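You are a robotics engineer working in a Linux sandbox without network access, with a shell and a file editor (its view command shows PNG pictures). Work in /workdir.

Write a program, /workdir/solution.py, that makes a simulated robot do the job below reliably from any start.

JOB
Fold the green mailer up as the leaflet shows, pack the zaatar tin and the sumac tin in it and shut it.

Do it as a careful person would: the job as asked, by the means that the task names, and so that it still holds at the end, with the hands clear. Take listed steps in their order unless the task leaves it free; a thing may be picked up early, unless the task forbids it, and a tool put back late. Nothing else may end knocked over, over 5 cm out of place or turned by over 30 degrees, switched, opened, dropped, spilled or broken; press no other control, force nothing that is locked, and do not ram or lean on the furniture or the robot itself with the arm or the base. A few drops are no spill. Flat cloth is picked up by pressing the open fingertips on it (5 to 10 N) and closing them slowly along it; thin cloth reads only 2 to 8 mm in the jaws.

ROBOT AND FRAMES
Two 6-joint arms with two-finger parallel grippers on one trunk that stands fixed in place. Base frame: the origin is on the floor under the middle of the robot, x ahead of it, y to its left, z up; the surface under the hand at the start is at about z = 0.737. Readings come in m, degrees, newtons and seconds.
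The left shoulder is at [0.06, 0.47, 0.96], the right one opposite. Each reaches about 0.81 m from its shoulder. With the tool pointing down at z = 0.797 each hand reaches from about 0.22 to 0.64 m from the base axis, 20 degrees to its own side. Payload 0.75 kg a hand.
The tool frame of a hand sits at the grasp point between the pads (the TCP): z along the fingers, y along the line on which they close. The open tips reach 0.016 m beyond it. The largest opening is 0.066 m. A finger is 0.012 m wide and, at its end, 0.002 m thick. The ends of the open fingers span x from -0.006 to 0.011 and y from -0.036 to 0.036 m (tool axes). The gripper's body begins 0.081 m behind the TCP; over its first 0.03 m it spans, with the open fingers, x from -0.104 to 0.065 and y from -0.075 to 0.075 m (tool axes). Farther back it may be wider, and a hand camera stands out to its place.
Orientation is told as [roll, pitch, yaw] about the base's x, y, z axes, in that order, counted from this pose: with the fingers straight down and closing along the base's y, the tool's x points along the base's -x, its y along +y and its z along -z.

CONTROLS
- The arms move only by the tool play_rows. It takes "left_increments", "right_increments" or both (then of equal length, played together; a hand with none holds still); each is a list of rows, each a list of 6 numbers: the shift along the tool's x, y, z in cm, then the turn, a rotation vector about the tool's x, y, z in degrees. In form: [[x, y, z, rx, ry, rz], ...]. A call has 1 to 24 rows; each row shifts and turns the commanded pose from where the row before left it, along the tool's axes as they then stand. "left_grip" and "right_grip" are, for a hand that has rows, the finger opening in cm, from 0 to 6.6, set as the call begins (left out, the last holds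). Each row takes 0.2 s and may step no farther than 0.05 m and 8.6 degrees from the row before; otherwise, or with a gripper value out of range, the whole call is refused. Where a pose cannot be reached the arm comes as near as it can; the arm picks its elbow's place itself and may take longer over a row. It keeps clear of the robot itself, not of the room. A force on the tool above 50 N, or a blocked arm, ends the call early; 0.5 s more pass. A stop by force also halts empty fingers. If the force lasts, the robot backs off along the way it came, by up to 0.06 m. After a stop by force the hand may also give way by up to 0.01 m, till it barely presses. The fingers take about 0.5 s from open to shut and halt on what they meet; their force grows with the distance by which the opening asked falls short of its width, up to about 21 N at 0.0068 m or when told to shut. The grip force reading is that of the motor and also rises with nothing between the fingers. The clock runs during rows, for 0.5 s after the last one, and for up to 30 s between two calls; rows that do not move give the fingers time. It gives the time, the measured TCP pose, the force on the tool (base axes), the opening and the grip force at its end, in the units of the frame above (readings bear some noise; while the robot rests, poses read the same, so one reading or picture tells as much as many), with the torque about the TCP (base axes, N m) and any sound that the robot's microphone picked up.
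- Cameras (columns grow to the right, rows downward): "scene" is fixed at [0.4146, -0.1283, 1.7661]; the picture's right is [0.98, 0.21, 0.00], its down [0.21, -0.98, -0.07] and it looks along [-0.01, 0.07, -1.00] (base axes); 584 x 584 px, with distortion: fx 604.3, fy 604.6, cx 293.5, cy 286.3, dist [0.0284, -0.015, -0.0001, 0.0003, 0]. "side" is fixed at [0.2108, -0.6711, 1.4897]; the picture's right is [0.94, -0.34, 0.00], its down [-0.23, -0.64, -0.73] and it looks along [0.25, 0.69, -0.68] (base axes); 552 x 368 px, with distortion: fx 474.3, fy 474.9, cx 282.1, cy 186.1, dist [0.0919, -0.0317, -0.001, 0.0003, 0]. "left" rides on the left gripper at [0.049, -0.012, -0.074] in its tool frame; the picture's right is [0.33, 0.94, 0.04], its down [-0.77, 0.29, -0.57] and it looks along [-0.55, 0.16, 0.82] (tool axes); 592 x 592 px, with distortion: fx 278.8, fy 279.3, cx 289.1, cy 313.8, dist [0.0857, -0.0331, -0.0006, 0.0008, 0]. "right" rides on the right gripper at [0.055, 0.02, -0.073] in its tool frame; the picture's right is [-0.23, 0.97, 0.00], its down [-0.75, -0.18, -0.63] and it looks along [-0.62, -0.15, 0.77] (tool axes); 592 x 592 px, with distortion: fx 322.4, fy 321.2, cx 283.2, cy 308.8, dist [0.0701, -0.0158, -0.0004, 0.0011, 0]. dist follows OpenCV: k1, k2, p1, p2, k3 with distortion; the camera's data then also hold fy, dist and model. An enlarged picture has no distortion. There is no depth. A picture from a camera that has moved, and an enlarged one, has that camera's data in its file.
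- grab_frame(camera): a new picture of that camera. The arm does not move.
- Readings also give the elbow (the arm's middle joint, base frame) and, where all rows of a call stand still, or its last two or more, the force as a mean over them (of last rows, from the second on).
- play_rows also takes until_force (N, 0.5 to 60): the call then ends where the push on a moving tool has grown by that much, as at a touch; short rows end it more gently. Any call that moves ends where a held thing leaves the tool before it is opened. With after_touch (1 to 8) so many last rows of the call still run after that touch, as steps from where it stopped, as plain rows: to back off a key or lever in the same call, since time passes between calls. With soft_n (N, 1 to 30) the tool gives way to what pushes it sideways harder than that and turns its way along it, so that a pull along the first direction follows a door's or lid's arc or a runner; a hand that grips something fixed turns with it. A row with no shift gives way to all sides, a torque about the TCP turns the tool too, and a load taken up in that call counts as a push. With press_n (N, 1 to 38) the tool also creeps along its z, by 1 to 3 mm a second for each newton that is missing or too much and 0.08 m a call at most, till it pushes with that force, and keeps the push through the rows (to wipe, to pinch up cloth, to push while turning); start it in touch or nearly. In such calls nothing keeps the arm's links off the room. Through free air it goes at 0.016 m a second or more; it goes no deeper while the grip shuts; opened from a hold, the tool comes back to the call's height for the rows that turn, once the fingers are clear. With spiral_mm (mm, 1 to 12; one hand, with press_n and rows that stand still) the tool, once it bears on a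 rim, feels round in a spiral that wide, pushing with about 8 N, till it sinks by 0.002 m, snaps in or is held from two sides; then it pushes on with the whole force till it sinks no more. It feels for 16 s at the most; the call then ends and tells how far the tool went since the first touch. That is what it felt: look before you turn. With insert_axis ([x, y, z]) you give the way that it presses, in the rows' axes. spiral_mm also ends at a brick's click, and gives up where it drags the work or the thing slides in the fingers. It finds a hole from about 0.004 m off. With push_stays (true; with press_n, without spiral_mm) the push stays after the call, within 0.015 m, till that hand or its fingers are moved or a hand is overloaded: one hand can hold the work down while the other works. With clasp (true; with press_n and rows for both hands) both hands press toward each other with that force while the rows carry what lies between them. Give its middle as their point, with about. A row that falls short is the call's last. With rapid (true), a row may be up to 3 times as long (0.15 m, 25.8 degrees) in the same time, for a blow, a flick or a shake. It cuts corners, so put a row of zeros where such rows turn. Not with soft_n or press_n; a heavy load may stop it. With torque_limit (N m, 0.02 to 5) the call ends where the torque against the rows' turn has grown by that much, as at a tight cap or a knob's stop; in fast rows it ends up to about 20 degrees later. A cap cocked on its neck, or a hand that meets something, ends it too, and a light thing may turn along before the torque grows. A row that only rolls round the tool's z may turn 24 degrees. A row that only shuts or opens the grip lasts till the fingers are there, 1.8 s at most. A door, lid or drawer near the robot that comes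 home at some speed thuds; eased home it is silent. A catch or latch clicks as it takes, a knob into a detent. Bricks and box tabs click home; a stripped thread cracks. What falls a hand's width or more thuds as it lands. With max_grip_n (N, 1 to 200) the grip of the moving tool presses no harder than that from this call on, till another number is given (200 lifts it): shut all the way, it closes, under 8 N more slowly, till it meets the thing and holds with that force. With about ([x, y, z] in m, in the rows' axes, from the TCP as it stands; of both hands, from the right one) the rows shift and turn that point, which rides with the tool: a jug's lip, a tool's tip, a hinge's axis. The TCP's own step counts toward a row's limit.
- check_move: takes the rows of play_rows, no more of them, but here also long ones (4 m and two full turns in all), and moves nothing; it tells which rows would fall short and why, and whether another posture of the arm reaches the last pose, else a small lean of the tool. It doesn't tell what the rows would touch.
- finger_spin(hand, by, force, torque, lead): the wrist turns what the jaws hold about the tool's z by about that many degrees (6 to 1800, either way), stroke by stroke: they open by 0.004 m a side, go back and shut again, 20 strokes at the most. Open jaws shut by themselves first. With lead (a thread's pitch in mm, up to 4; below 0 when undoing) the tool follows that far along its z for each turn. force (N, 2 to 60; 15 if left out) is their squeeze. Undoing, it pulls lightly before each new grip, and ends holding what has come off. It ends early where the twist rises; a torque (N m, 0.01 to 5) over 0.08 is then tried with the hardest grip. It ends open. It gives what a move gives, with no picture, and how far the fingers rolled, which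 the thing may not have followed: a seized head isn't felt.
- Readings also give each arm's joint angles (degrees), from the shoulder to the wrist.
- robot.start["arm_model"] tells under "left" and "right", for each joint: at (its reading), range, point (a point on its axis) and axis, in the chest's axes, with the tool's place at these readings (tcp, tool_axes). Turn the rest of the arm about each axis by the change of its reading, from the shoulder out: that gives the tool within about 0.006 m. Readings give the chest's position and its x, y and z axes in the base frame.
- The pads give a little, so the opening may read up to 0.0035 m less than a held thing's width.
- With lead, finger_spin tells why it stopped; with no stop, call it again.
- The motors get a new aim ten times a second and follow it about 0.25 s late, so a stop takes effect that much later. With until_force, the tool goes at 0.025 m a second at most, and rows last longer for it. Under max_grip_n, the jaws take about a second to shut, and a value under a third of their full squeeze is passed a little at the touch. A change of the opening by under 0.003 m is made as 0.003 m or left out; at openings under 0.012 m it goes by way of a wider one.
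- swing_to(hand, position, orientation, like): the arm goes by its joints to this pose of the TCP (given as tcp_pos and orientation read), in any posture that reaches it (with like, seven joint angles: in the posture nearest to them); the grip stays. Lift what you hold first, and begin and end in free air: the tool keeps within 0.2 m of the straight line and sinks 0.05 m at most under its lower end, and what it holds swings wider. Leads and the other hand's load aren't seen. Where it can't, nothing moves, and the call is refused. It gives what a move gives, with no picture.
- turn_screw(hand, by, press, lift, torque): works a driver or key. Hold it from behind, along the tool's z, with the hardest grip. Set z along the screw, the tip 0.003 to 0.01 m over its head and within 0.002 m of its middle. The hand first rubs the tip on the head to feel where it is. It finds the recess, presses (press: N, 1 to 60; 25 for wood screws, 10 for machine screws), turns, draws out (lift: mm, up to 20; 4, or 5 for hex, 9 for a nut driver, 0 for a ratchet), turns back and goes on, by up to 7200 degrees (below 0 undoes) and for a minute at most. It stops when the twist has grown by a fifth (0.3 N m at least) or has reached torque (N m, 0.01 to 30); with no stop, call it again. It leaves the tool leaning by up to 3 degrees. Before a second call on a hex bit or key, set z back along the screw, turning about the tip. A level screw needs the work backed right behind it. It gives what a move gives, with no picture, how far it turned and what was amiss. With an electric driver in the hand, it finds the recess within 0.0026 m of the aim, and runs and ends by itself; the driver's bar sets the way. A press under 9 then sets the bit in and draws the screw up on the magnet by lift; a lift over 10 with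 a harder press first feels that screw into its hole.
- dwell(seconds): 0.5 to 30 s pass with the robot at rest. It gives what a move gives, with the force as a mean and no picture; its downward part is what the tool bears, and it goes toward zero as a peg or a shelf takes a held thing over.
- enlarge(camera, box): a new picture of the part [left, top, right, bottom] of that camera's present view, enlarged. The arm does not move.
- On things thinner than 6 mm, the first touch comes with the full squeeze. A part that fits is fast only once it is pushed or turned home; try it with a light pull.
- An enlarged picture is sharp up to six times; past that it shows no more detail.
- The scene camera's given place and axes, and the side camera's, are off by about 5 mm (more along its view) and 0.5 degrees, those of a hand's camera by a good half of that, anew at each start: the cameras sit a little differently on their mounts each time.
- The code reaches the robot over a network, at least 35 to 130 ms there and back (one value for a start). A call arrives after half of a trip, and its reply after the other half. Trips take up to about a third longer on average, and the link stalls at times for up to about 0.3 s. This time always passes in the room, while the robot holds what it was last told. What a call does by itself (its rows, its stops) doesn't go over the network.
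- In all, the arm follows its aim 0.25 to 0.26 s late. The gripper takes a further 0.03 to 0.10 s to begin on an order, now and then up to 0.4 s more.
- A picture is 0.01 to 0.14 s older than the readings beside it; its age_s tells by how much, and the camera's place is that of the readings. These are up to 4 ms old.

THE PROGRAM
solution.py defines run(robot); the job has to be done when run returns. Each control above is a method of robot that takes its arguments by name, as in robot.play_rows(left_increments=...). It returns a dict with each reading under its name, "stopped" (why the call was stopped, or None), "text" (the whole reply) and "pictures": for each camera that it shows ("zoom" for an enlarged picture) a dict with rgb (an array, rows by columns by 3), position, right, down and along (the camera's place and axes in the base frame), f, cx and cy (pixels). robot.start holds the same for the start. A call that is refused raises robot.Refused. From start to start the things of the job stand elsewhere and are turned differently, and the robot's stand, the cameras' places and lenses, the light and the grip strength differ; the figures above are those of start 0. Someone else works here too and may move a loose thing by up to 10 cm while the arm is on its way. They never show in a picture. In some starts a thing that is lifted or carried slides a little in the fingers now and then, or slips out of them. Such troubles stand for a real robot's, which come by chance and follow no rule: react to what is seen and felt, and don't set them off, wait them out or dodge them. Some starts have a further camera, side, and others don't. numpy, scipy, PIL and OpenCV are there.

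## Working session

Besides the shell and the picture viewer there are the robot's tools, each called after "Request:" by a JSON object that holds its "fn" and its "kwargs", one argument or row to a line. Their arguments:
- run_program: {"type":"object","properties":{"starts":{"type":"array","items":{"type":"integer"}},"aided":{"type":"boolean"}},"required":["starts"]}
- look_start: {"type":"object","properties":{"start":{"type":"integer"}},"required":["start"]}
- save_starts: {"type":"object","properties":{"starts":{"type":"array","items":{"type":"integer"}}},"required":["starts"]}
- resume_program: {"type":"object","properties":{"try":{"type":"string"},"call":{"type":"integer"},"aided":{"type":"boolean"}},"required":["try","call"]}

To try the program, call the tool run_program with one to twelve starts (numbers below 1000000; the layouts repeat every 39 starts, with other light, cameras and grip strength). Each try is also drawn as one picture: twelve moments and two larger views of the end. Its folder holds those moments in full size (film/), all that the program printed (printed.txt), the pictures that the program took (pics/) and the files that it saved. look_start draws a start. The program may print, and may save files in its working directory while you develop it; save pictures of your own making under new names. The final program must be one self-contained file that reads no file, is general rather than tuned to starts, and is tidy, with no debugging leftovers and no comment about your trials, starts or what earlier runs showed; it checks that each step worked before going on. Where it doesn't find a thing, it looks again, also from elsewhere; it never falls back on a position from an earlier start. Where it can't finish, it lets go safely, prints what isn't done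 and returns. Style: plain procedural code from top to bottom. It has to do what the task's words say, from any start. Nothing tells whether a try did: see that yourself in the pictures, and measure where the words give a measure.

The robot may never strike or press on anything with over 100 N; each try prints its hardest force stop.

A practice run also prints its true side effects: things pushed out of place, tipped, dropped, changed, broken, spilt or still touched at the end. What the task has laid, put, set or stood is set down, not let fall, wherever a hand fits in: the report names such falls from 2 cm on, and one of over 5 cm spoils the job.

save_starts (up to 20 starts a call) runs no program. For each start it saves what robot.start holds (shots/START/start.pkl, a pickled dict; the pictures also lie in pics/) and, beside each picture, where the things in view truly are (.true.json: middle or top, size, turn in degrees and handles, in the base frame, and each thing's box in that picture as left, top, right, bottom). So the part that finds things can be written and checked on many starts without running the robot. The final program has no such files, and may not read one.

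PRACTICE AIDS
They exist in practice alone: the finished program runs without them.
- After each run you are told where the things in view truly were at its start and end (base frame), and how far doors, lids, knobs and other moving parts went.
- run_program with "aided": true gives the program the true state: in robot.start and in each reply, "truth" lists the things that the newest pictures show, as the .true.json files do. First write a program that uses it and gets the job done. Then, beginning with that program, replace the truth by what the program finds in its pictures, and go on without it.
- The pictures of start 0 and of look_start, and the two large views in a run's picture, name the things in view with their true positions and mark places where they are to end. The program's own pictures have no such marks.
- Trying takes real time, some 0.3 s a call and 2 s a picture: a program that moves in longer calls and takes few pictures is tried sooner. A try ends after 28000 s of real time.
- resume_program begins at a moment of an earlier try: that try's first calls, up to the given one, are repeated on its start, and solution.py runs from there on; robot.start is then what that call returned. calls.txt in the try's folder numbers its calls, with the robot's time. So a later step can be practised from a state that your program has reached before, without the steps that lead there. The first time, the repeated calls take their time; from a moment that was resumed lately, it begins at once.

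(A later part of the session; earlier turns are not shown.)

```bash
cd /workdir && cat src/b_box.py src/e_fold.py src/f_shut.py
```

```text
# ---------------------------------------------------------------- the mailer

def symmetric(half):
    return half + [(x, -y) for x, y in half[::-1]]


CARD, BOARD, TIN = 3.0, 10, 28  # thicknesses
TINS = ("zaatar", "sumac")
EAR = [(0, 3.5), (51, 3.5), (55, 7), (55, 37.5), (30.5, 51), (0, 53.5)]
WING = [(0, 2), (11.8, 5), (20.8, 12), (30.3, 23), (38.1, 36), (46.1, 52.5), (46.1, 92), (0, 108.5)]

# Each panel: its parent, its crease's place and heading in the parent's frame, and its outline in
# its own frame, in which x runs away from the crease and z points into the finished box.
PANELS = {
    "bottom": (None, (0, 0), 0, symmetric([(59, 93.2), (-59, 93.2)])),
    "front": ("bottom", (-59, 0), 180, symmetric([(44.4, 2.8), (47.2, 7.8), (55, 11), (55, 90), (0, 90)])),
    "back": ("bottom", (59, 0), 0, symmetric([(55, 90), (0, 90)])),
    "lid": ("back", (55, 0), 0, symmetric([(115, 82.3), (0, 82.3)])),
    "tuck": ("lid", (115, 0), 0,
             symmetric([(49.3, 55.6), (47.6, 64), (42.9, 71.2), (35.7, 75.9), (27.3, 77.6), (0, 77.6)])),
}
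for g in HAND:
    PANELS["outer", g] = ("bottom", (0, 93.2 * g), 90 * g, symmetric([(55.1, 60.5), (0, 60.5)]))
    PANELS["top", g] = (("outer", g), (55.1, 0), 0, symmetric([(6.9, 56.2), (0, 56.5)]))
    PANELS["inner", g] = (("top", g), (6.9, 0), 0, symmetric([(53.1, 53.5), (0, 56.2)]))
    PANELS["front ear", g] = ("front", (0, -90 * g), -90 * g, [(x, y * g) for x, y in EAR][::g])
    PANELS["back ear", g] = ("back", (0, 90 * g), 90 * g, [(x, -y * g) for x, y in EAR][::-g])
    PANELS["wing", g] = ("lid", (0, 82.2 * g), 90 * g, [(x, -y * g) for x, y in WING][::-g])
SIDE_WALL = [("outer", 1), ("top", 1), ("inner", 1)]


def panels(angles):
    """The frames of all panels in the mailer's frame, with the creases at these angles."""
    frames = {None: np.eye(4)}
    for name, (parent, (x, y), turn, _) in PANELS.items():
        c, s, C, Z = cos(turn), sin(turn), cos(angles.get(name, 0)), sin(angles.get(name, 0))
        frames[name] = frames[parent] @ [[c * C, -s, -c * Z, x], [s * C, c, -s * Z, y], [Z, 0, C, 0], [0, 0, 0, 1]]
    return frames


def crease(name, angles):
    """The frame of a panel as it would lie unfolded."""
    return panel(name, {**angles, name: 0})


def panel(name, angles):
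    return panels(angles)[name]


def pad(hinge, angle, point, rise, slant, gap, flip=1, turn=0):
    """The hand with the end of its outer pad at a point of a panel that stands at angle about hinge.

    The hand itself stands at the angle rise about the hinge, slants along it and is turned about the
    upright. The fingers are gap apart; flip is the direction along the hinge in which the camera sits.
    """
    z = -np.array([cos(rise) * cos(slant), sin(slant), sin(rise) * cos(slant)])
    y = -flip * np.array([-sin(rise), 0, cos(rise)])
    axes = rot("z", turn) @ np.c_[np.cross(y, z), y, z]
    return hinge @ pose(rot("y", -angle) @ point, axes) @ pose((0, -flip * gap / 2, 0))


# ---------------------------------------------------------------- folding

def as_left(side, angles=None):
    """The creases' angles, with those of this side standing for the left ones."""
    angles = S["angles"] if angles is None else angles
    return {name if isinstance(name, str) else (name[0], name[1] * side): angle for name, angle in angles.items()}


VIEWS = [tool((-25, 140, 150), 5, -60, -60), tool((-50, 175, 135), 30, 130, -35)]


def look(side, expected=None, views=VIEWS[:1]):
    """This hand looks where the mailer lies and how its creases stand. Gives them as as_left does.

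    expected holds the creases that were just worked on, with the angles at which they should have come to rest.
    """
    expected = as_left(side, expected or {})
    S["angles"].update(expected)
    pictures = []
    for view in views:
        work(side, view, 40, 66, rest=2)
        pictures.append(hand_picture(side))
    keep(pictures,list(expected));before=S['box'],dict(S['angles'])  # DEV
    misfit = fit_mailer(pictures, list(expected))
    looked(before,expected,misfit)  # DEV
    return as_left(side)


def against(hinge, angle, inward, onward, turn=0):
    """A force on a panel's edge: toward its hinge and on along its arc."""
    return hinge[:3, :3] @ (rot("y", -angle) @ (-inward, -inward * np.tan(np.radians(turn)), onward))


def about(hinge, angle):
    return hinge @ pose(axes=rot("y", -angle)) @ np.linalg.inv(hinge)


def prise_up(side, name, edge, bow, slant, gap, flip, turn, rises, push, onward):
    """Lifts a panel that lies flat: a pad pushes on its edge and takes it up by friction.

    edge is the place on the edge, from the panel's crease; bow holds the angles that the creases are bent to.
    """
    angles = as_left(side)
    hinge, (reach, along) = crease(name, angles), edge

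    def at(part, out):
        point = apply(panel(name, {**angles, **{n: a * part for n, a in bow.items()}}), (reach + out, along, height))
        return pad(pose(point, hinge[:3, :3]), 0, (0, 0, 0), np.interp(part, (0, 1), rises), slant, gap, flip, turn)

    def follow(parts, inward, onward):
        work(side, [at(part, 0) for part in parts], 10, rest=0,
             force=[against(hinge, part * sum(bow.values()), inward, onward * min(1, 3 * part), turn) for part in parts])

    height = 6 * abs(sin(slant)) - CARD / 2
    work(side, [shifted(at(0, 9), z=80), shifted(at(0, 9), z=9)], 35, gap)
    height += np.clip(touch_down({side: mirrored(at(0, 9), side)}, 4)[side][2, 3] - at(0, 9)[2, 3], -3, 3)
    for inward, down in ((5, 2), (7, 1), (9, 1), (11, 0)):
        work(side, at(0, 0), 3, force=against(hinge, 0, inward, -down, turn))
        short = (mirrored(here(side), side) - at(0, 0))[:3, 3] @ hinge[:3, 0]
        if short < 3.5:
            break
    show(('in', inward, round(short), round(height)))  # DEV
    reach += np.clip(short, -4, 3)
    follow(np.linspace(0, 1, 15)[1:], push, onward)
    show('top', [side])  # DEV
    follow(np.linspace(1, 0.45, 5)[1:], 2, 0)
    work(side, [at(0.45, 12), shifted(at(0.45, 12), z=70)], 15, rest=0)


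def push_over(side, name, edge, slant, gap, flip, turn, rises, goal, depth, newtons):
    """Sets a pad behind the raised edge of a panel and folds it to goal. Gives the way back."""
    hinge, (reach, along), start = crease(name, as_left(side)), edge, as_left(side)[name]
    depth = min(depth, reach * sin(start) - 3)

    def at(angle):
        share = np.clip((angle - rises[1] + 15) / 30, 0, 1)
        behind = pad(hinge, angle, (reach - depth * share, along, -CARD / 2), np.clip(angle, *rises), slant, gap, flip, turn)
        return back_off(behind, -depth * (1 - share))

    clear = pose(hinge[:3, 0] * 9)
    work(side, [shifted(clear @ at(start), z=80), shifted(clear @ back_off(at(start), depth), z=10)], 35, gap, rest=0)
    work(side, [clear @ back_off(at(start), depth), clear @ at(start)], 8)
    work(side, at(start), 4, force=-hinge[:3, 0] * min(newtons, 4), rest=0)
    folding = np.linspace(start, goal, 16)
    work(side, [at(a) for a in folding], 15,
         force=[against(hinge, a, np.interp(np.clip(a, *rises) - a, (15, 55), (0, 5)), newtons, turn) for a in folding])
    show('over', [side])  # DEV
    rest = 0.55 * goal - 10
    return [at(a) for a in np.linspace(goal, rest, 8)] + [clear @ back_off(at(rest), 60)]


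def pinching(name, angle, place, slant, flip, angles):
    """The pose in which a hand holds a panel by its faces."""
    return pad(crease(name, angles), angle, (*place, 0), angle, slant, 0, flip)


def pinch(side, T):
    work(side, T, 8)
    work(side, T, grip=0, rest=4)
    show(('pinch', opening(side)), [side])  # DEV


def lift_by_ear(side, slant, flip):
    ear = ("front ear", 1)
    push_over(side, ear, (55, 22), slant, 28, flip, 0, (62, 62), 60, 18, 2)
    held = pinching(ear, 62, (20, 28), slant, flip, as_left(side))
    pinch(side, held)
    hinge = crease("front", {})
    for part in np.array_split(np.arange(3, 46, 3),S.get('split',1)):  # DEV
        work(side, [about(hinge, a) @ held for a in part], force=[against(hinge, a, 0, 3) for a in part])
        show(part[-1], [side])  # DEV
    work(side, [about(hinge, a) @ held for a in (42, 36, 30, 26)])
    work(side, about(hinge, 26) @ held, grip=28, rest=2)
    work(side, back_off(about(hinge, 26) @ held, 70), 12, rest=0)


def sweep_ear(side, wall, goal, posture):
    """The shut fingers take an ear of a standing wall round to goal and let it spring back."""
    name, angles = (wall + " ear", 1), as_left(side)
    start, rest = angles.get(name, 0) - 20, 0.55 * goal - 20

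    def at(angle):
        gives = np.interp(angle, (start + 15, start + 35, 85, 150), (0, 12, 10, 0)) * (angles[wall] < 80)
        along = 22 if wall == "front" else -14
        return tool(apply(crease(name, {wall: angles[wall] + gives}), rot("y", -angle) @ (43, along, -5)), *posture)

    def clear(angle):
        return shifted(at(angle), y=20 * (angle > 0))

    work(side, [back_off(clear(start), 100), back_off(clear(start), 35)], 35, 0, rest=0)
    work(side, [clear(start)] + [at(a) for a in np.linspace(start, goal, 16)], 12)
    show('swept', [side])  # DEV
    start = max(start, rest - 15)
    work(side, [at(a) for a in np.linspace(goal, rest, 8)] + [clear(rest), back_off(clear(rest), 100)], 20, rest=0)


def hold_front(side, height=25, slant=21):
    """This hand takes the upright front wall by its faces and presses the mailer down."""
    T = pinching("front", 90, (height, -51), -slant, 1, {})
    work(side, [shifted(T, y=40, z=110), shifted(T, z=42)], 35, 24, rest=0)
    pinch(side, T)
    work(side, T, force=(0, 0, -20))


def let_go(side, gap):
    move({side: here(side)}, rest=0)
    move({side: aimed(side)}, grip={side: gap}, rest=2)
    move({side: [shifted(aimed(side), z=40), shifted(aimed(side), y=50 * side, z=110)]}, 15, rest=0)


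def on_inner_wall(angles, reach, rise, gap):
    """The hand with its outer pad on the outside of the left inner wall; a gap below 0 means its inner pad."""
    point = apply(panel(("inner", 1), dict(zip(SIDE_WALL, angles))), (reach, 14, -CARD / 2))
    return pad(pose(point, rot("z", 90)), 0, (0, 0, 0), rise, np.interp(angles[0], (0, 60), (5, 13)), gap, -1)


def raise_side(side):
    """Pushes a lifted side wall upright and bends its inner half inward."""
    start = np.array([as_left(side)[name] for name in SIDE_WALL])
    depth = min(14, on_inner_wall(start, 53, 90, 0)[2, 3] - 4)

    def at(angles):
        share = np.clip((sum(angles) - 60) / 30, 0, 1)
        return back_off(on_inner_wall(angles, 53 - depth * share, 73, 40), -depth * (1 - share))

    before = shifted(at(start), y=8)
    work(side, [shifted(before, z=60), shifted(back_off(before, depth), z=10)], 35, 40, rest=0)
    work(side, [back_off(before, depth), before], 8)
    work(side, at(start), 4, force=(0, -4, 0))
    upright, bent, rest = np.maximum((85, 15, 20), start), (91, 44, 44), (45, 22, 22)
    work(side, [at(a) for a in np.r_[np.linspace(start, upright, 12), np.linspace(upright, bent, 8)]], 8,
         force=np.r_[np.linspace((0, -4, 2), (0, -2, 0), 12), np.linspace((0, -2, 0), (0, -1, -4), 8)])
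    zshow('bent', side)  # DEV
    work(side, [at(a) for a in np.linspace(bent, rest, 8)] + [shifted(at(rest), y=10, z=50)], 20, rest=0)


def roll_in(side):
    """One finger takes the inner wall down while the other backs the outer wall; then they squeeze the tabs home."""
    start = np.array([as_left(side)[name] for name in SIDE_WALL])
    over = [on_inner_wall(a, 33, 90, -60) for a in np.linspace(start, np.maximum(start, (90, 52, 52)), 9)]
    work(side, [shifted(over[0], y=20, z=60), shifted(over[0], y=18, z=25)], 35, 56, rest=0)
    work(side, [shifted(over[0], y=15)] + over, 10, force=np.linspace((0, 0, 0), (0, -1, -3), 10), rest=0)
    zshow('level', side)  # DEV

    def astride(gap, height):
        return pose((-14, 96.5 - gap / 2, height), over[-1][:3, :3])

    work(side, shifted(astride(40, 44), y=8), 4, force=(0, 0, -4), rest=0)
    for gap, height in ((40, 42), (40, 26), (32, 14), (24, 10), (16, 11)):
        work(side, astride(gap, height), 4, gap, force=(0, 0, -5), rest=0)
        zshow((gap, round(opening(side))), side)  # DEV
        if here(side)[2, 3] > height + 10: return  # DEV
    work(side, astride(13, 14), 3, 7, force=(0, 0, -3), rest=3)
    zshow(('shut', opening(side)), side)  # DEV
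    for z,down in ((10,15),(7,28),(6,38)):
        work(side, astride(13, z), 3, force=(0, 0, -down))
        zshow((down, opening(side),round(here(side)[2,3])), side)  # DEV
    work(side, astride(13, 8), force=(0, 0, -3), rest=0)
    work(side, astride(13, 8), grip=24, rest=2)
    work(side, astride(13, 75), 15, rest=0)
    zshow('up', side)  # DEV
    work(side, astride(18, 72), 10, 0, rest=2)
    work(side, [astride(18, 59)] * 2, 5, force=[(0, 0, -4), (0, 0, -22)], rest=2)
    zshow('pressed', side)  # DEV
    lift_off([side], 60)


def hold_ears(side):
    """Lays a finger across each ear of this side and presses them down, which holds both walls upright."""
    angles, name = as_left(side), ("back ear", 1)

    def at(wall, ear):
        return tool(apply(panel(name, {"back": wall, name: ear}), (39, -46.3, 0)), 66, 90, -90) @ pose((-11.5, -19, 19))

    now, upright = (angles["back"], angles[name]), (90, 100)
    start = at(*now)
    work(side, [shifted(start, -10, 70, 60), shifted(start, -4, 40, 16), shifted(start, 0, 0, 10)], 30, 26, rest=0)
    work(side, start, 3, force=(0, 0, -5), rest=0)
    show('on', [side])  # DEV
    work(side, [at(*both) for both in np.linspace(now, upright, 10)], force=(-2, -2, -10))
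    show('drawn', [side])  # DEV
    work(side, at(*upright), force=(0, -5, -22))
    show('pressed', [side])  # DEV


def iron_top(side):
    """The shut fingers, held nearly level, lay the side wall's top over the ears and press its crease in."""
    def at(y, z):
        return tool((-10, y, z), 70, 90, -90) @ pose((-6, 0, 0))

    work(side, [at(175, 140), at(170, 64)], 35, 0, rest=0)
    work(side, [at(120, 68), at(95, 72), at(76, 68)], 10, force=(0, -3, 0), rest=0)
    zshow('laid', side)  # DEV
    for y,z,f in ((73,61,12),(70,59,24),(68,57,34),(68,56,42)):
        work(side, at(y, z), 3, force=(0, -6, -f))
        zshow(f, side)  # DEV
    work(side, [at(72, 70), at(110, 100), at(150, 130)], 20, rest=0)


# ---------------------------------------------------------------- packing and shutting

def carry(side, goal):
    """The hand that holds the mailer slides it to goal (base frame)."""
    way = difference(S["box"], goal)
    move({side: [twist(way * part) @ aimed(side) for part in np.linspace(0, 1, 5)]}, 12, force={side: (0, 0, -2)})
    S["box"] = goal


def pack_tin(name, across):
    """Takes a tin from where it stands and sets it down in the mailer, that far left of the middle."""
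    depth = 17
    place = tool((8, across, CARD / 2 + TIN - depth), 15, 180, 180)
    top = apply(np.linalg.inv(S["box"]), find_tin(name))
    other = apply(np.linalg.inv(S["box"]), S["tins"][TINS[name == TINS[0]]])

    def grasp(turn):
        return level((*top, turn)) @ pose((2, 0, -depth), place[:3, :3])

    def ease(turn):
        T = grasp(turn)
        fingers = apply(T, [(x, y, -12) for x in (-10, 10) for y in (-40, 40)])
        room = min(np.linalg.norm((fingers - other)[:, :2], axis=1).min() - 29,
                   apply(S["box"] @ T, (-107, 0, -120))[0] - 200, 20)
        return room - abs(turn - 60) / 20 - 100 * (not all(in_reach(1, S["box"] @ shifted(T, z=z)) for z in (-10, 90)))

    pick = grasp(max(range(0, 281, 10), key=ease))
    work(1, [shifted(pick, z=70), shifted(pick, z=28)], 35, 66, rest=0)
    work(1, pick, 5)
    show('at', [1])  # DEV
    work(1, pick, grip=0, rest=3)
    show(('grip', opening(1)), [1])  # DEV
    over = [shifted(pick, z=70), shifted(place, -25, 150 - across, 85), shifted(place, -20, 0, 80), shifted(place, -4, 0, 30)]
    work(1, over, 20)
    show(('over', opening(1)), [1])  # DEV
    work(1, shifted(place, z=8), 6, rest=0)
    down = touch_down({1: shifted(place, z=2)}, 8)[1]
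    show(('down', opening(1)), [1])  # DEV
    work(1, down, grip=min(66, opening(1) + 9), rest=3)
    work(1, [back_off(down, 25), back_off(down, 110)], 12, rest=0)
    S["tins"][name] = apply(S["box"], (6, across, CARD / 2 + TIN))


def bend_tuck(side, goal, slant, flip):
    """Takes the tuck flap by its side and twists it round its crease."""
    angles = as_left(side)

    def at(angle, lid):
        return pinching("tuck", angle, (30, 60), slant, flip, {**angles, "lid": lid})

    start, rest = at(angles["tuck"], angles["lid"]), 0.5 * goal
    work(side, [back_off(start, 80), back_off(start, 35)], 35, 24, rest=0)
    pinch(side, start)
    for part in np.array_split(np.linspace(angles["tuck"], goal, 15), 3):  # DEV
        work(side, [at(a, 0) for a in part])
        zshow((part[-1], opening(side)), side)  # DEV
    work(side, [at(a, 0) for a in np.linspace(goal, rest, 6)])
    work(side, at(rest, 0), grip=24, rest=2)
    work(side, back_off(at(rest, 0), 70), 15, rest=0)


def sweep_wing(side, goal):
    """The shut fingers take a wing round to goal, close to the lid's crease so that the lid stays up."""
    name, angles = ("wing", 1), as_left(side)
    start, rest = angles[name] - 25, 0.55 * goal - 25

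    def at(angle):
        toward = np.interp(angle, (0, 170), (65, 114))
        gives = np.interp(angle, (start + 25, start + 45, 150), (0, 8, -10))
        point = apply(crease(name, {**angles, "lid": angles["lid"] + gives}), rot("y", -angle) @ (29, -38, -7))
        return tool(point, 62, toward, toward + 90)

    work(side, [shifted(back_off(at(start), 90), z=50), back_off(at(start), 35)], 35, 0, rest=0)
    for part in np.array_split(np.linspace(start, goal, 18), 3):  # DEV
        work(side, [at(a) for a in part], 8, force=[against(crease(name, angles), a, 0, 5 * (a > start + 20)) for a in part])
        zshow(round(part[-1]), side)  # DEV
    work(side, [at(a) for a in np.linspace(goal, rest, 8)] + [back_off(at(rest), 80)], 15, rest=0)


def shut_lid(side):
    """With a fingertip on the lid and one on the tuck flap, the hand brings the lid down and the flap inside."""
    angles = as_left(side)

    def tips(lid, tuck):
        frames = panels({**angles, "lid": lid, "tuck": tuck})
        return apply(frames["tuck"], (35, 0, -CARD / 2)), apply(frames["lid"], (77, 0, -CARD / 2))

    def at(lid, tuck, gap):
        front, rear = tips(lid, tuck)
        pitch = max(0, np.degrees(np.arctan2(*(rear - front)[[2, 0]])))
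        return pad(pose(front, rot("z", 180)), 0, (0, 0, 0), 90 - pitch, -6, gap, LF)

    def span(tuck):
        return np.linalg.norm(np.subtract(*tips(0, tuck)))

    start, bent = (angles["lid"], angles["tuck"]), max(92, angles["tuck"] + 15)
    first = at(*start, span(bent))
    work(side, [shifted(first, -20, 90, 50), shifted(first, z=25)], 35, span(bent), rest=0)
    work(side, [first, at(start[0] + 12, bent + 8, span(bent))], 5, force=(0, 0, -4))
    zshow('pressed', side)  # DEV
    for part in np.array_split(np.linspace(start[0] + 12, 48, 8), 2):  # DEV
        work(side, [at(a, bent, span(bent)) for a in part], 6, force=(0, 0, -5))
        zshow(round(part[-1]), side)  # DEV
    for lid, tuck in ((54, 103), (60, 114), (66, 114), (70, 112)):
        work(side, at(lid, tuck, span(tuck)), 3, span(tuck) - 1, force=(0, 0, -5))
        zshow((lid, tuck, round(span(tuck)), opening(side)), side)  # DEV

    def on_lid(lid):
        return pad(pose(tips(lid, 90)[1]), 0, (0, 0, 0), np.interp(lid, (70, 78, 90), (108, 90, 80)), 6, span(112), -LF)

    for lid in (74, 78, 84, 90):
        work(side, on_lid(lid), 3, force=(0, 0, -7))
        zshow(lid, side)  # DEV
    work(side, on_lid(90), force=(0, 0, -18))
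    zshow('home', side)  # DEV
    lift_off([side], 100)
```

```bash
cd /workdir && cat src/d_job.py src/dev.py src/x.py; cat ed.py b.sh at.sh
```

```text
# ---------------------------------------------------------------- getting ready

def parked(side):
    return np.linalg.inv(S["box"]) @ mirrored(tool((330, 380, 960), 0, 0, -30), side)


def from_shoulder(side, point, least=8, spin=None, height=110):
    """A pose with the tips at point (mailer's frame) that leans no more than it must to be reached from that height."""
    toward = apply(np.linalg.inv(S["box"]), shoulder(side)) - point
    toward = np.degrees(np.arctan2(toward[1], toward[0]))
    for lean in sorted(range(-24, 45, 4), key=lambda lean: abs(lean - least)):
        T = tool(point, lean, toward, toward + 180 if spin is None else spin)
        if all(in_reach(side, S["box"] @ shifted(near, out * cos(toward), out * sin(toward), z))
               for near, z in ((T, -25), (T, 100), (back_off(T, height), 0)) for out in (-15, 15)):
            return T
    raise Failed(f"the {HAND[side]} arm does not reach")


def look_down(point, height, spin=None):
    """A picture of the left hand's camera with the tips that high over a point (base frame)."""
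    point = apply(np.linalg.inv(S["box"]), point)
    move({1: back_off(from_shoulder(1, point + (0, 0, 30), 0, spin, height - 30), height - 30)}, 45, {1: 66}, rest=2)
    return hand_picture(1)


def find_tin(name):
    """Looks for a tin where it was last seen, then in the whole room, then from other places; ends close over it."""
    height = S["table"] + BOARD + TIN
    for place in (S["tins"].get(name), "scene", (380, 150), (330, 320), (400, 0), (500, 250)):
        if isinstance(place, str):
            found = seek_tin(room_picture(place), name, (380, 150, height), 300)
        elif place is not None:
            found = seek_tin(look_down((*place[:2], height), 160), name, (*place[:2], height), 180)
        if place is not None and found is not None:
            found = seek_tin(look_down(found, 70), name, (*found[:2], height), 130)
            if found is not None:
                S["tins"][name] = found
                return found
    raise Failed(f"the {name} tin is not to be seen")


def find_board(ends):
    """The board's pose and half sizes, given two points that lie along it, and the picture it was found in."""
    along = np.degrees(np.arctan2(*(ends[1] - ends[0])[1::-1]))
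    for height, turn in ((170, 0), (210, 30), (210, -30)):
        picture = look_down(np.mean(ends, 0), height, (along + 50) % 180 - 140 + turn)
        tins = [seek_tin(picture, name, top, 40) for name, top in S["tins"].items()]
        if all(top is not None for top in tins):
            board, half, score = seek_board(picture, [(*end[:2], S["table"] + BOARD) for end in tins or ends])
            print('board',board[:2,3],round(heading(board)),half*2,round(score,2))  # DEV
            if score > 0.5:
                # The close looks at the tins tell better where things lie than a look from this high.
                error = np.mean(tins, 0) - np.mean(ends, 0) if tins else np.zeros(3)
                return pose(-error) @ board, half
    raise Failed("the board is not to be seen")


def press_and_slide(paths, newtons, gap=0):
    """The fingertips come down at the beginning of these paths and draw along what lies there."""
    move({side: shifted(path[0], z=110) for side, path in paths.items()}, 45, dict.fromkeys(paths, gap), rest=0)
    move({side: shifted(path[0], z=25) for side, path in paths.items()}, rest=0)
    found = touch_down({side: shifted(path[0], z=4) for side, path in paths.items()}, 22)
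    slide({side: [pose((found[side] - path[0])[:3, 3]) @ T for T in path] for side, path in paths.items()}, newtons)
    show('slid', paths)  # DEV
    lift_off(paths, 110)


def feel_table(x, y):
    """Feels for the table at this place and notes its height. Tells whether it is there."""
    T = from_shoulder(1, np.array([x, y, S["table"]]))
    move({1: [shifted(T, z=110), shifted(T, z=28)]}, 35, {1: 0})
    heights = []
    for z in range(24, -28, -2):
        move({1: shifted(T, z=z)}, rest=0)
        heights.append(here(1)[2, 3])
        there = len(heights) > 2 and heights[-3] - heights[-1] < 1.3
        if there:
            S["table"] = heights[-1]
            break
    print('table',np.round(heights[-4:],1),there)  # DEV
    lift_off([1], 110)
    return there


def clear_board(limit):
    """Slides the board, with the tins on it, to the left till it lies beyond y = limit or as far as the table goes.

    Gives the y up to which the table is then free.
    """
    for _ in range(4):
        tins = np.array([find_tin(name) for name in TINS])
        board, half = find_board(tins)
        S["board"], middle = board, (board[:3, 3] + tins.mean(0)) / 2
        way = np.array([np.clip(middle[0], 330, 430) - middle[0], limit + 10 - board[1, 3] + abs(board[1, :2]) @ half, 0])
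        while "board home" not in S and way[1] > 100 and not feel_table(*(middle + way + (0, 50, 0))[:2]):
            limit, way[1] = limit - 25, way[1] - 25
        S.setdefault("board home", board)
        if way[1] < 12:
            return limit
        spots = np.mgrid[-120:121:4, -60:61:4, :1].reshape(3, -1).T
        margin = (half - abs(spots[:, :2])).min(1)
        spots = apply(board, spots)
        room = np.minimum(margin, np.linalg.norm(spots[:, None, :2] - tins[:, :2], axis=2).min(1) - 40)
        spot = spots[np.argmax(np.minimum(room, 18) - abs(spots[:, 0] - middle[0]) / 15 - np.maximum(spots[:, 1] - middle[1], 0) / 3)]
        press_and_slide({1: [from_shoulder(1, spot + way * part) for part in np.linspace(0, 1, 6)]}, 20)
    raise Failed("the board does not slide aside")


def find_blank():
    move({side: parked(side) for side in HAND}, 45)
    for name in ("scene", "side", "scene"):
        if name in S["robot"].start["pictures"]:
            box, score = seek_blank(room_picture(name), S["table"] + CARD / 2)
            print('blank',box[:2,3],round(heading(box)),round(score,2))  # DEV
            if score > 0.5:
                return box
    raise Failed("the mailer is not to be seen")


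def drag_blank(goal):
    """The hands press on flat parts of the blank and slide it to goal (base frame), or one of them toward it."""
    way = difference(S["box"], goal)

    def path(side, spots, way):
        for x, y in spots:
            points = [apply(twist(way * part), (x, y * side, CARD / 2)) for part in np.linspace(0, 1, 6)]
            placed = apply(S["box"], points)
            if placed[:, 0].min() > 285 and np.linalg.norm((placed - shoulder(side))[:, :2], axis=1).max() < 660:
                return [from_shoulder(side, point) for point in points]
        return None

    paths = {side: path(side, ((0, 150), (30, 180), (85, 110), (175, 80)), way) for side in HAND}
    if not all(paths.values()):
        side, way = (1 if S["box"][1, 3] > 0 else -1), way * (0.7, 0.7, 0, 0, 0, 0)
        paths = {side: path(side, ((85, 0), (170, 0)), way)}
    if not all(paths.values()):
        raise Failed("the blank is out of reach")
    press_and_slide(paths, 12)
    S["box"] = S["box"] @ twist(way)


def make_room():
    """Brings the blank to where both hands reach all of it."""
    for side in HAND:
        swing(side, parked(side))
    free = clear_board(min(-35, find_blank()[1, 3] + 245) + 238)
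    goal = level((295, free - 238, S["table"] + CARD / 2, 0))
    for _ in range(5):
        S["box"] = find_blank()
        way = difference(S["box"], goal)
        if np.linalg.norm(way[:2]) < 14 and abs(way[5]) < 4:
            return
        drag_blank(goal)
    raise Failed("the blank does not slide to its place")


def calibrate():
    """Each hand looks at the flat blank in many postures; from that the arms and cameras are trued."""
    views = []
    for side in HAND:
        for lean, toward, spin in ((15, 120, -58), (35, 90, -100), (25, 90, -155), (5, 120, -188), (20, 180, -130),
                                   (20, -90, -90), (20, -90, 0), (5, 120, 72), (35, 90, 90), (40, 90, 0)):
            T = tool((35, 115 if toward < 0 else 50, 0), lean, toward, spin) @ pose((20, 0, -170))
            move({side: mirrored(T, side)}, 45, grip={side: 66}, rest=2)
            picture = hand_picture(side)
            camera, information, count = fit_camera(picture, S["box"], (45, 30, 20, 12, 6, 3, 3))
            S.setdefault('dbg',[]).append((picture,S['moving'][side].copy(),count,side,camera))  # DEV
            if count > 50:
                views.append(dict(side=side, joints=inverse(side, read_pose(side)), bracket=picture["bracket"],
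                                  seen=np.linalg.inv(S["box"]) @ camera, information=information))
                views[-1]['moving']=S['moving'][side].copy()  # DEV
        move({side: parked(side)}, 45)
    print('cal',solve_calibration(views),min(d[2] for d in S['dbg']),S['offsets'],S['mount'])  # DEV
    S['views']=views;S.pop('dbg')  # DEV


import pickle
np.set_printoptions(suppress=True,precision=1,linewidth=200)
TN={'front':'front wall','back':'back wall','lid':'lid','tuck':'tuck flap'}
for g,n in HAND.items():
    TN.update({('outer',g):n+' outer wall',('top',g):n+' wall top',('inner',g):n+' inner wall',('front ear',g):n+' front ear',('back ear',g):n+' back ear',('wing',g):n+' lid wing'})
def short(k): return k if isinstance(k,str) else k[0].replace('front ','f').replace('back ','b')+'.LR'[k[1]]
def truth(r=None): return {t['name'].replace('green mailer','').strip():t for t in (r or S['reply']).get('truth',[])}
def true_box(r=None):
    T=truth(r);m=T[''];return level((*(np.array(m['centre'])*1000),m['yaw']+90))
def show(tag,hs=(),r=None):
    T=TR;m=truth(r).get('');A=S.setdefault('true',{});ch=[]
    for k,v in TN.items():
        if v in T and abs(T[v]['now']-A.get(k,0))>0.9: ch.append(f"{short(k)}={T[v]['now']:.0f}");A[k]=T[v]['now']
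    b=''
    if m:
        d=difference(S['box'],true_box(r))[[0,1,2,5]].round().astype(int).tolist()+[m['tilt']]
        if d!=S.get('lastd'): b='box'+str(d).replace(' ','')
        S['lastd']=d
    f=lambda a:str(np.round(a).astype(int).tolist()).replace(' ','')
    if S.get('verbose') or S.get('zs') or tag=='STOP': print(tag,*['.LR'[g]+'e'+f((here(g)-aimed(g))[:3,3])+'F'+f(S['reply'][HAND[g]+'_wrist_force']) for g in hs],b,*ch,*[l for l in S['reply']['text'].split('\n') if l and not l.startswith(('left','right','chest','t:'))])
TR={};CNT=[0]
class Spy:
    def __init__(s,rb): s.rb=rb;s.start=rb and rb.start;s.Refused=rb and rb.Refused
    def __getattr__(s,n):
        def f(**k):
            r=getattr(s.rb,n)(**k);TR.update({k:dict(v,n=CNT[0]) for k,v in truth(r).items()} if 'truth' in r else {});CNT[0]+=n=='check_move'
            if any(w in r['text'].lower() for w in('click','sound','thud','crack')): print('SOUND',{k:v for k,v in r.items() if 'sound' in k or 'hear' in k})
            return r
        return f
def save(tag='state'):
    pickle.dump({k:v for k,v in S.items() if k not in('robot',)},open(tag+'.pkl','wb'));print('saved',tag,'t',S['reply']['t'])
def load(robot,run,tag='state'):
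    import glob
    S.update(pickle.load(open(glob.glob(f'/workdir/runs/{run}*/{tag}.pkl')[0],'rb')));S['robot']=Spy(robot)
def snap(name='side',r=170):
    if name not in S['cameras']: room_picture(name)
    return room_picture(name,apply(S['box'],[(x,y,z) for x in(-r*.7,r*.7) for y in(-r,r) for z in(0,r)]))
def tangles():
    T=TR;A=dict(S['angles'])
    for k,v in TN.items():
        if v in T: A[k]=T[v]['now']
    return A
def keep(p,tag):
    n=S['nk']=S.get('nk',0)+1
    pickle.dump(dict(pics=[{k:v for k,v in q.items() if k not in('smooth','card')} for q in p],box=S['box'],angles=dict(S['angles']),tag=tag,true={k:TR[v]['now'] for k,v in TN.items() if v in TR and TR[v]['n']>CNT[0]-len(p)},hands={g:here(g) for g in HAND},gaps={g:opening(g) for g in HAND}),open(f'look{n:02d}.pkl','wb'))
def tlook(sides,tag=''):
    """aided stand-in for look()"""
    P=[hand_picture(g) for g in sides]+[snap('scene',215)];T=TR
    if S.get('zs'): zshow('',sides[0])
    for k,v in TN.items():
        if v in T: S['angles'][k]=T[v]['now']
    if '' in T:
        tb=level((*(np.array(T['']['centre'])*1000),T['']['yaw']+90))
        if 'toff' not in S: S['toff']=S['box']@np.linalg.inv(tb)
        d=difference(S['box'],S['toff']@tb);S['box']=S['box']@level((d[0],d[1],0,d[5]))
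    print('LOOK',tag,*[f'{short(k)}={v:.0f}' for k,v in S['angles'].items() if abs(v)>1.5 and abs(v-S.get('la',{}).get(k,0))>.9],'' in T and (d[[0,1,5]].round().astype(int).tolist(),T['']['tilt']));S['la']=dict(S['angles'])
    keep(P,tag)
def zshow(tag,g,cam='side'):
    if not S.get('zs'): return S.get('verbose') and show(tag,[g])
    if cam not in S['cameras']: room_picture(cam)
    room_picture(cam,apply(S['box'],[(x,y*g,z) for x in(-70,70) for y in(70,210) for z in(0,130)]));show(tag,[g])
def guard(f):
    import traceback
    try: f()
    except Exception as e: print('EXC',repr(e)[:200],*[f'{t.name}:{t.lineno}' for t in traceback.extract_tb(e.__traceback__)[1:]])
def looked(before,exp,e):
    o=[]
    for k,v in S['angles'].items():
        t=TR.get(TN[k]);t=t['now'] if t and t['n']>=CNT[0]-1 else None
        bad=t is not None and abs(t-v)>3
        if k in exp or abs(v-before[1].get(k,0))>4 or bad: o.append(f'{short(k)}={v:.0f}'+(f'/{t:.0f}' if bad else '?'*(t is None)))
    d=difference(before[0],S['box'])[[0,1,5]].round().astype(int).tolist();m=TR.get('')
    if m and m['n']>=CNT[0]-1:
        tb=level((*(np.array(m['centre'])*1000),m['yaw']+90));S.setdefault('toff',S['box']@np.linalg.inv(tb));er=difference(S['box'],S['toff']@tb)[[0,1,5]]
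        if abs(er).max()>2.5 or m['tilt']: o.append(f"ERR{er}t{m['tilt']}")
    print('L%d'%S['nk'],*o,*([d] if max(map(abs,d))>2 else []),round(e))
O,TP,I=SIDE_WALL
def side(g):
    for i in range(3):
        prise_up(g,I,(53.1,16),{TP:24,I:34},0,40,-1,0,(86,98),6,3)
        if look(g,{TP:4,I:18})[I]>8: break
    raise_side(g);look(g,{O:46,TP:7,I:36},VIEWS[::-1])
def roll(g):
    iron_top(g);look(g,{O:50,TP:46,I:45},VIEWS[::-1]);S['zs']=g>0
    roll_in(g);S['zs']=0
    if look(g,{O:90,TP:90,I:90})[O]<76: raise Failed('no latch')
    lock(g)
def lock(g):
    S['locked']+=['front','back']+[(n,g) for n in('outer','top','inner','front ear','back ear')];S['angles'].update(dict.fromkeys(S['locked'],90))
def job():
    g=-1
    roll(g);look(g);save('d')
    lift_off([-g],100);look(-g,{('front ear',1):90,('back ear',1):87});hold_front(g,30,21);look(-g);side(-g);save('r2');roll(-g);let_go(g,24);look(g);save('box')
def run(robot):
    load(robot,'060_start8','h');S['model']=card_model();S['locked']=[];guard(job)
import re
def sub(f,a,b):
    s=open(f).read();assert s.count(a)==1,(s.count(a),a);open(f,'w').write(s.replace(a,b))
def setfn(f,name,code):
    s=open(f).read();m=re.search(r'^def '+name+r'\(.*?\n\n\n',s,re.S|re.M);code=code.strip('\n');code=code+'\n\n\n' if code else ''
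    open(f,'w').write(s[:m.start()]+code+s[m.end():] if m else s+code)
A,B,C,D='src/a_arm.py','src/b_box.py','src/c_eye.py','src/d_job.py'
E='src/e_fold.py'
F='src/f_shut.py'
cat src/a_arm.py src/b_box.py src/c_eye.py src/d_job.py src/e_fold.py src/f_shut.py src/dev.py ${1:-src/x.py} > solution.py
# call numbers of the saved states of a run
d=$(ls -d runs/$1*); grep saved $d/printed.txt | while read a tag t v; do echo $d $tag $(grep -F "$v" $d/calls.txt | tail -1 | cut -c1-40); done
```

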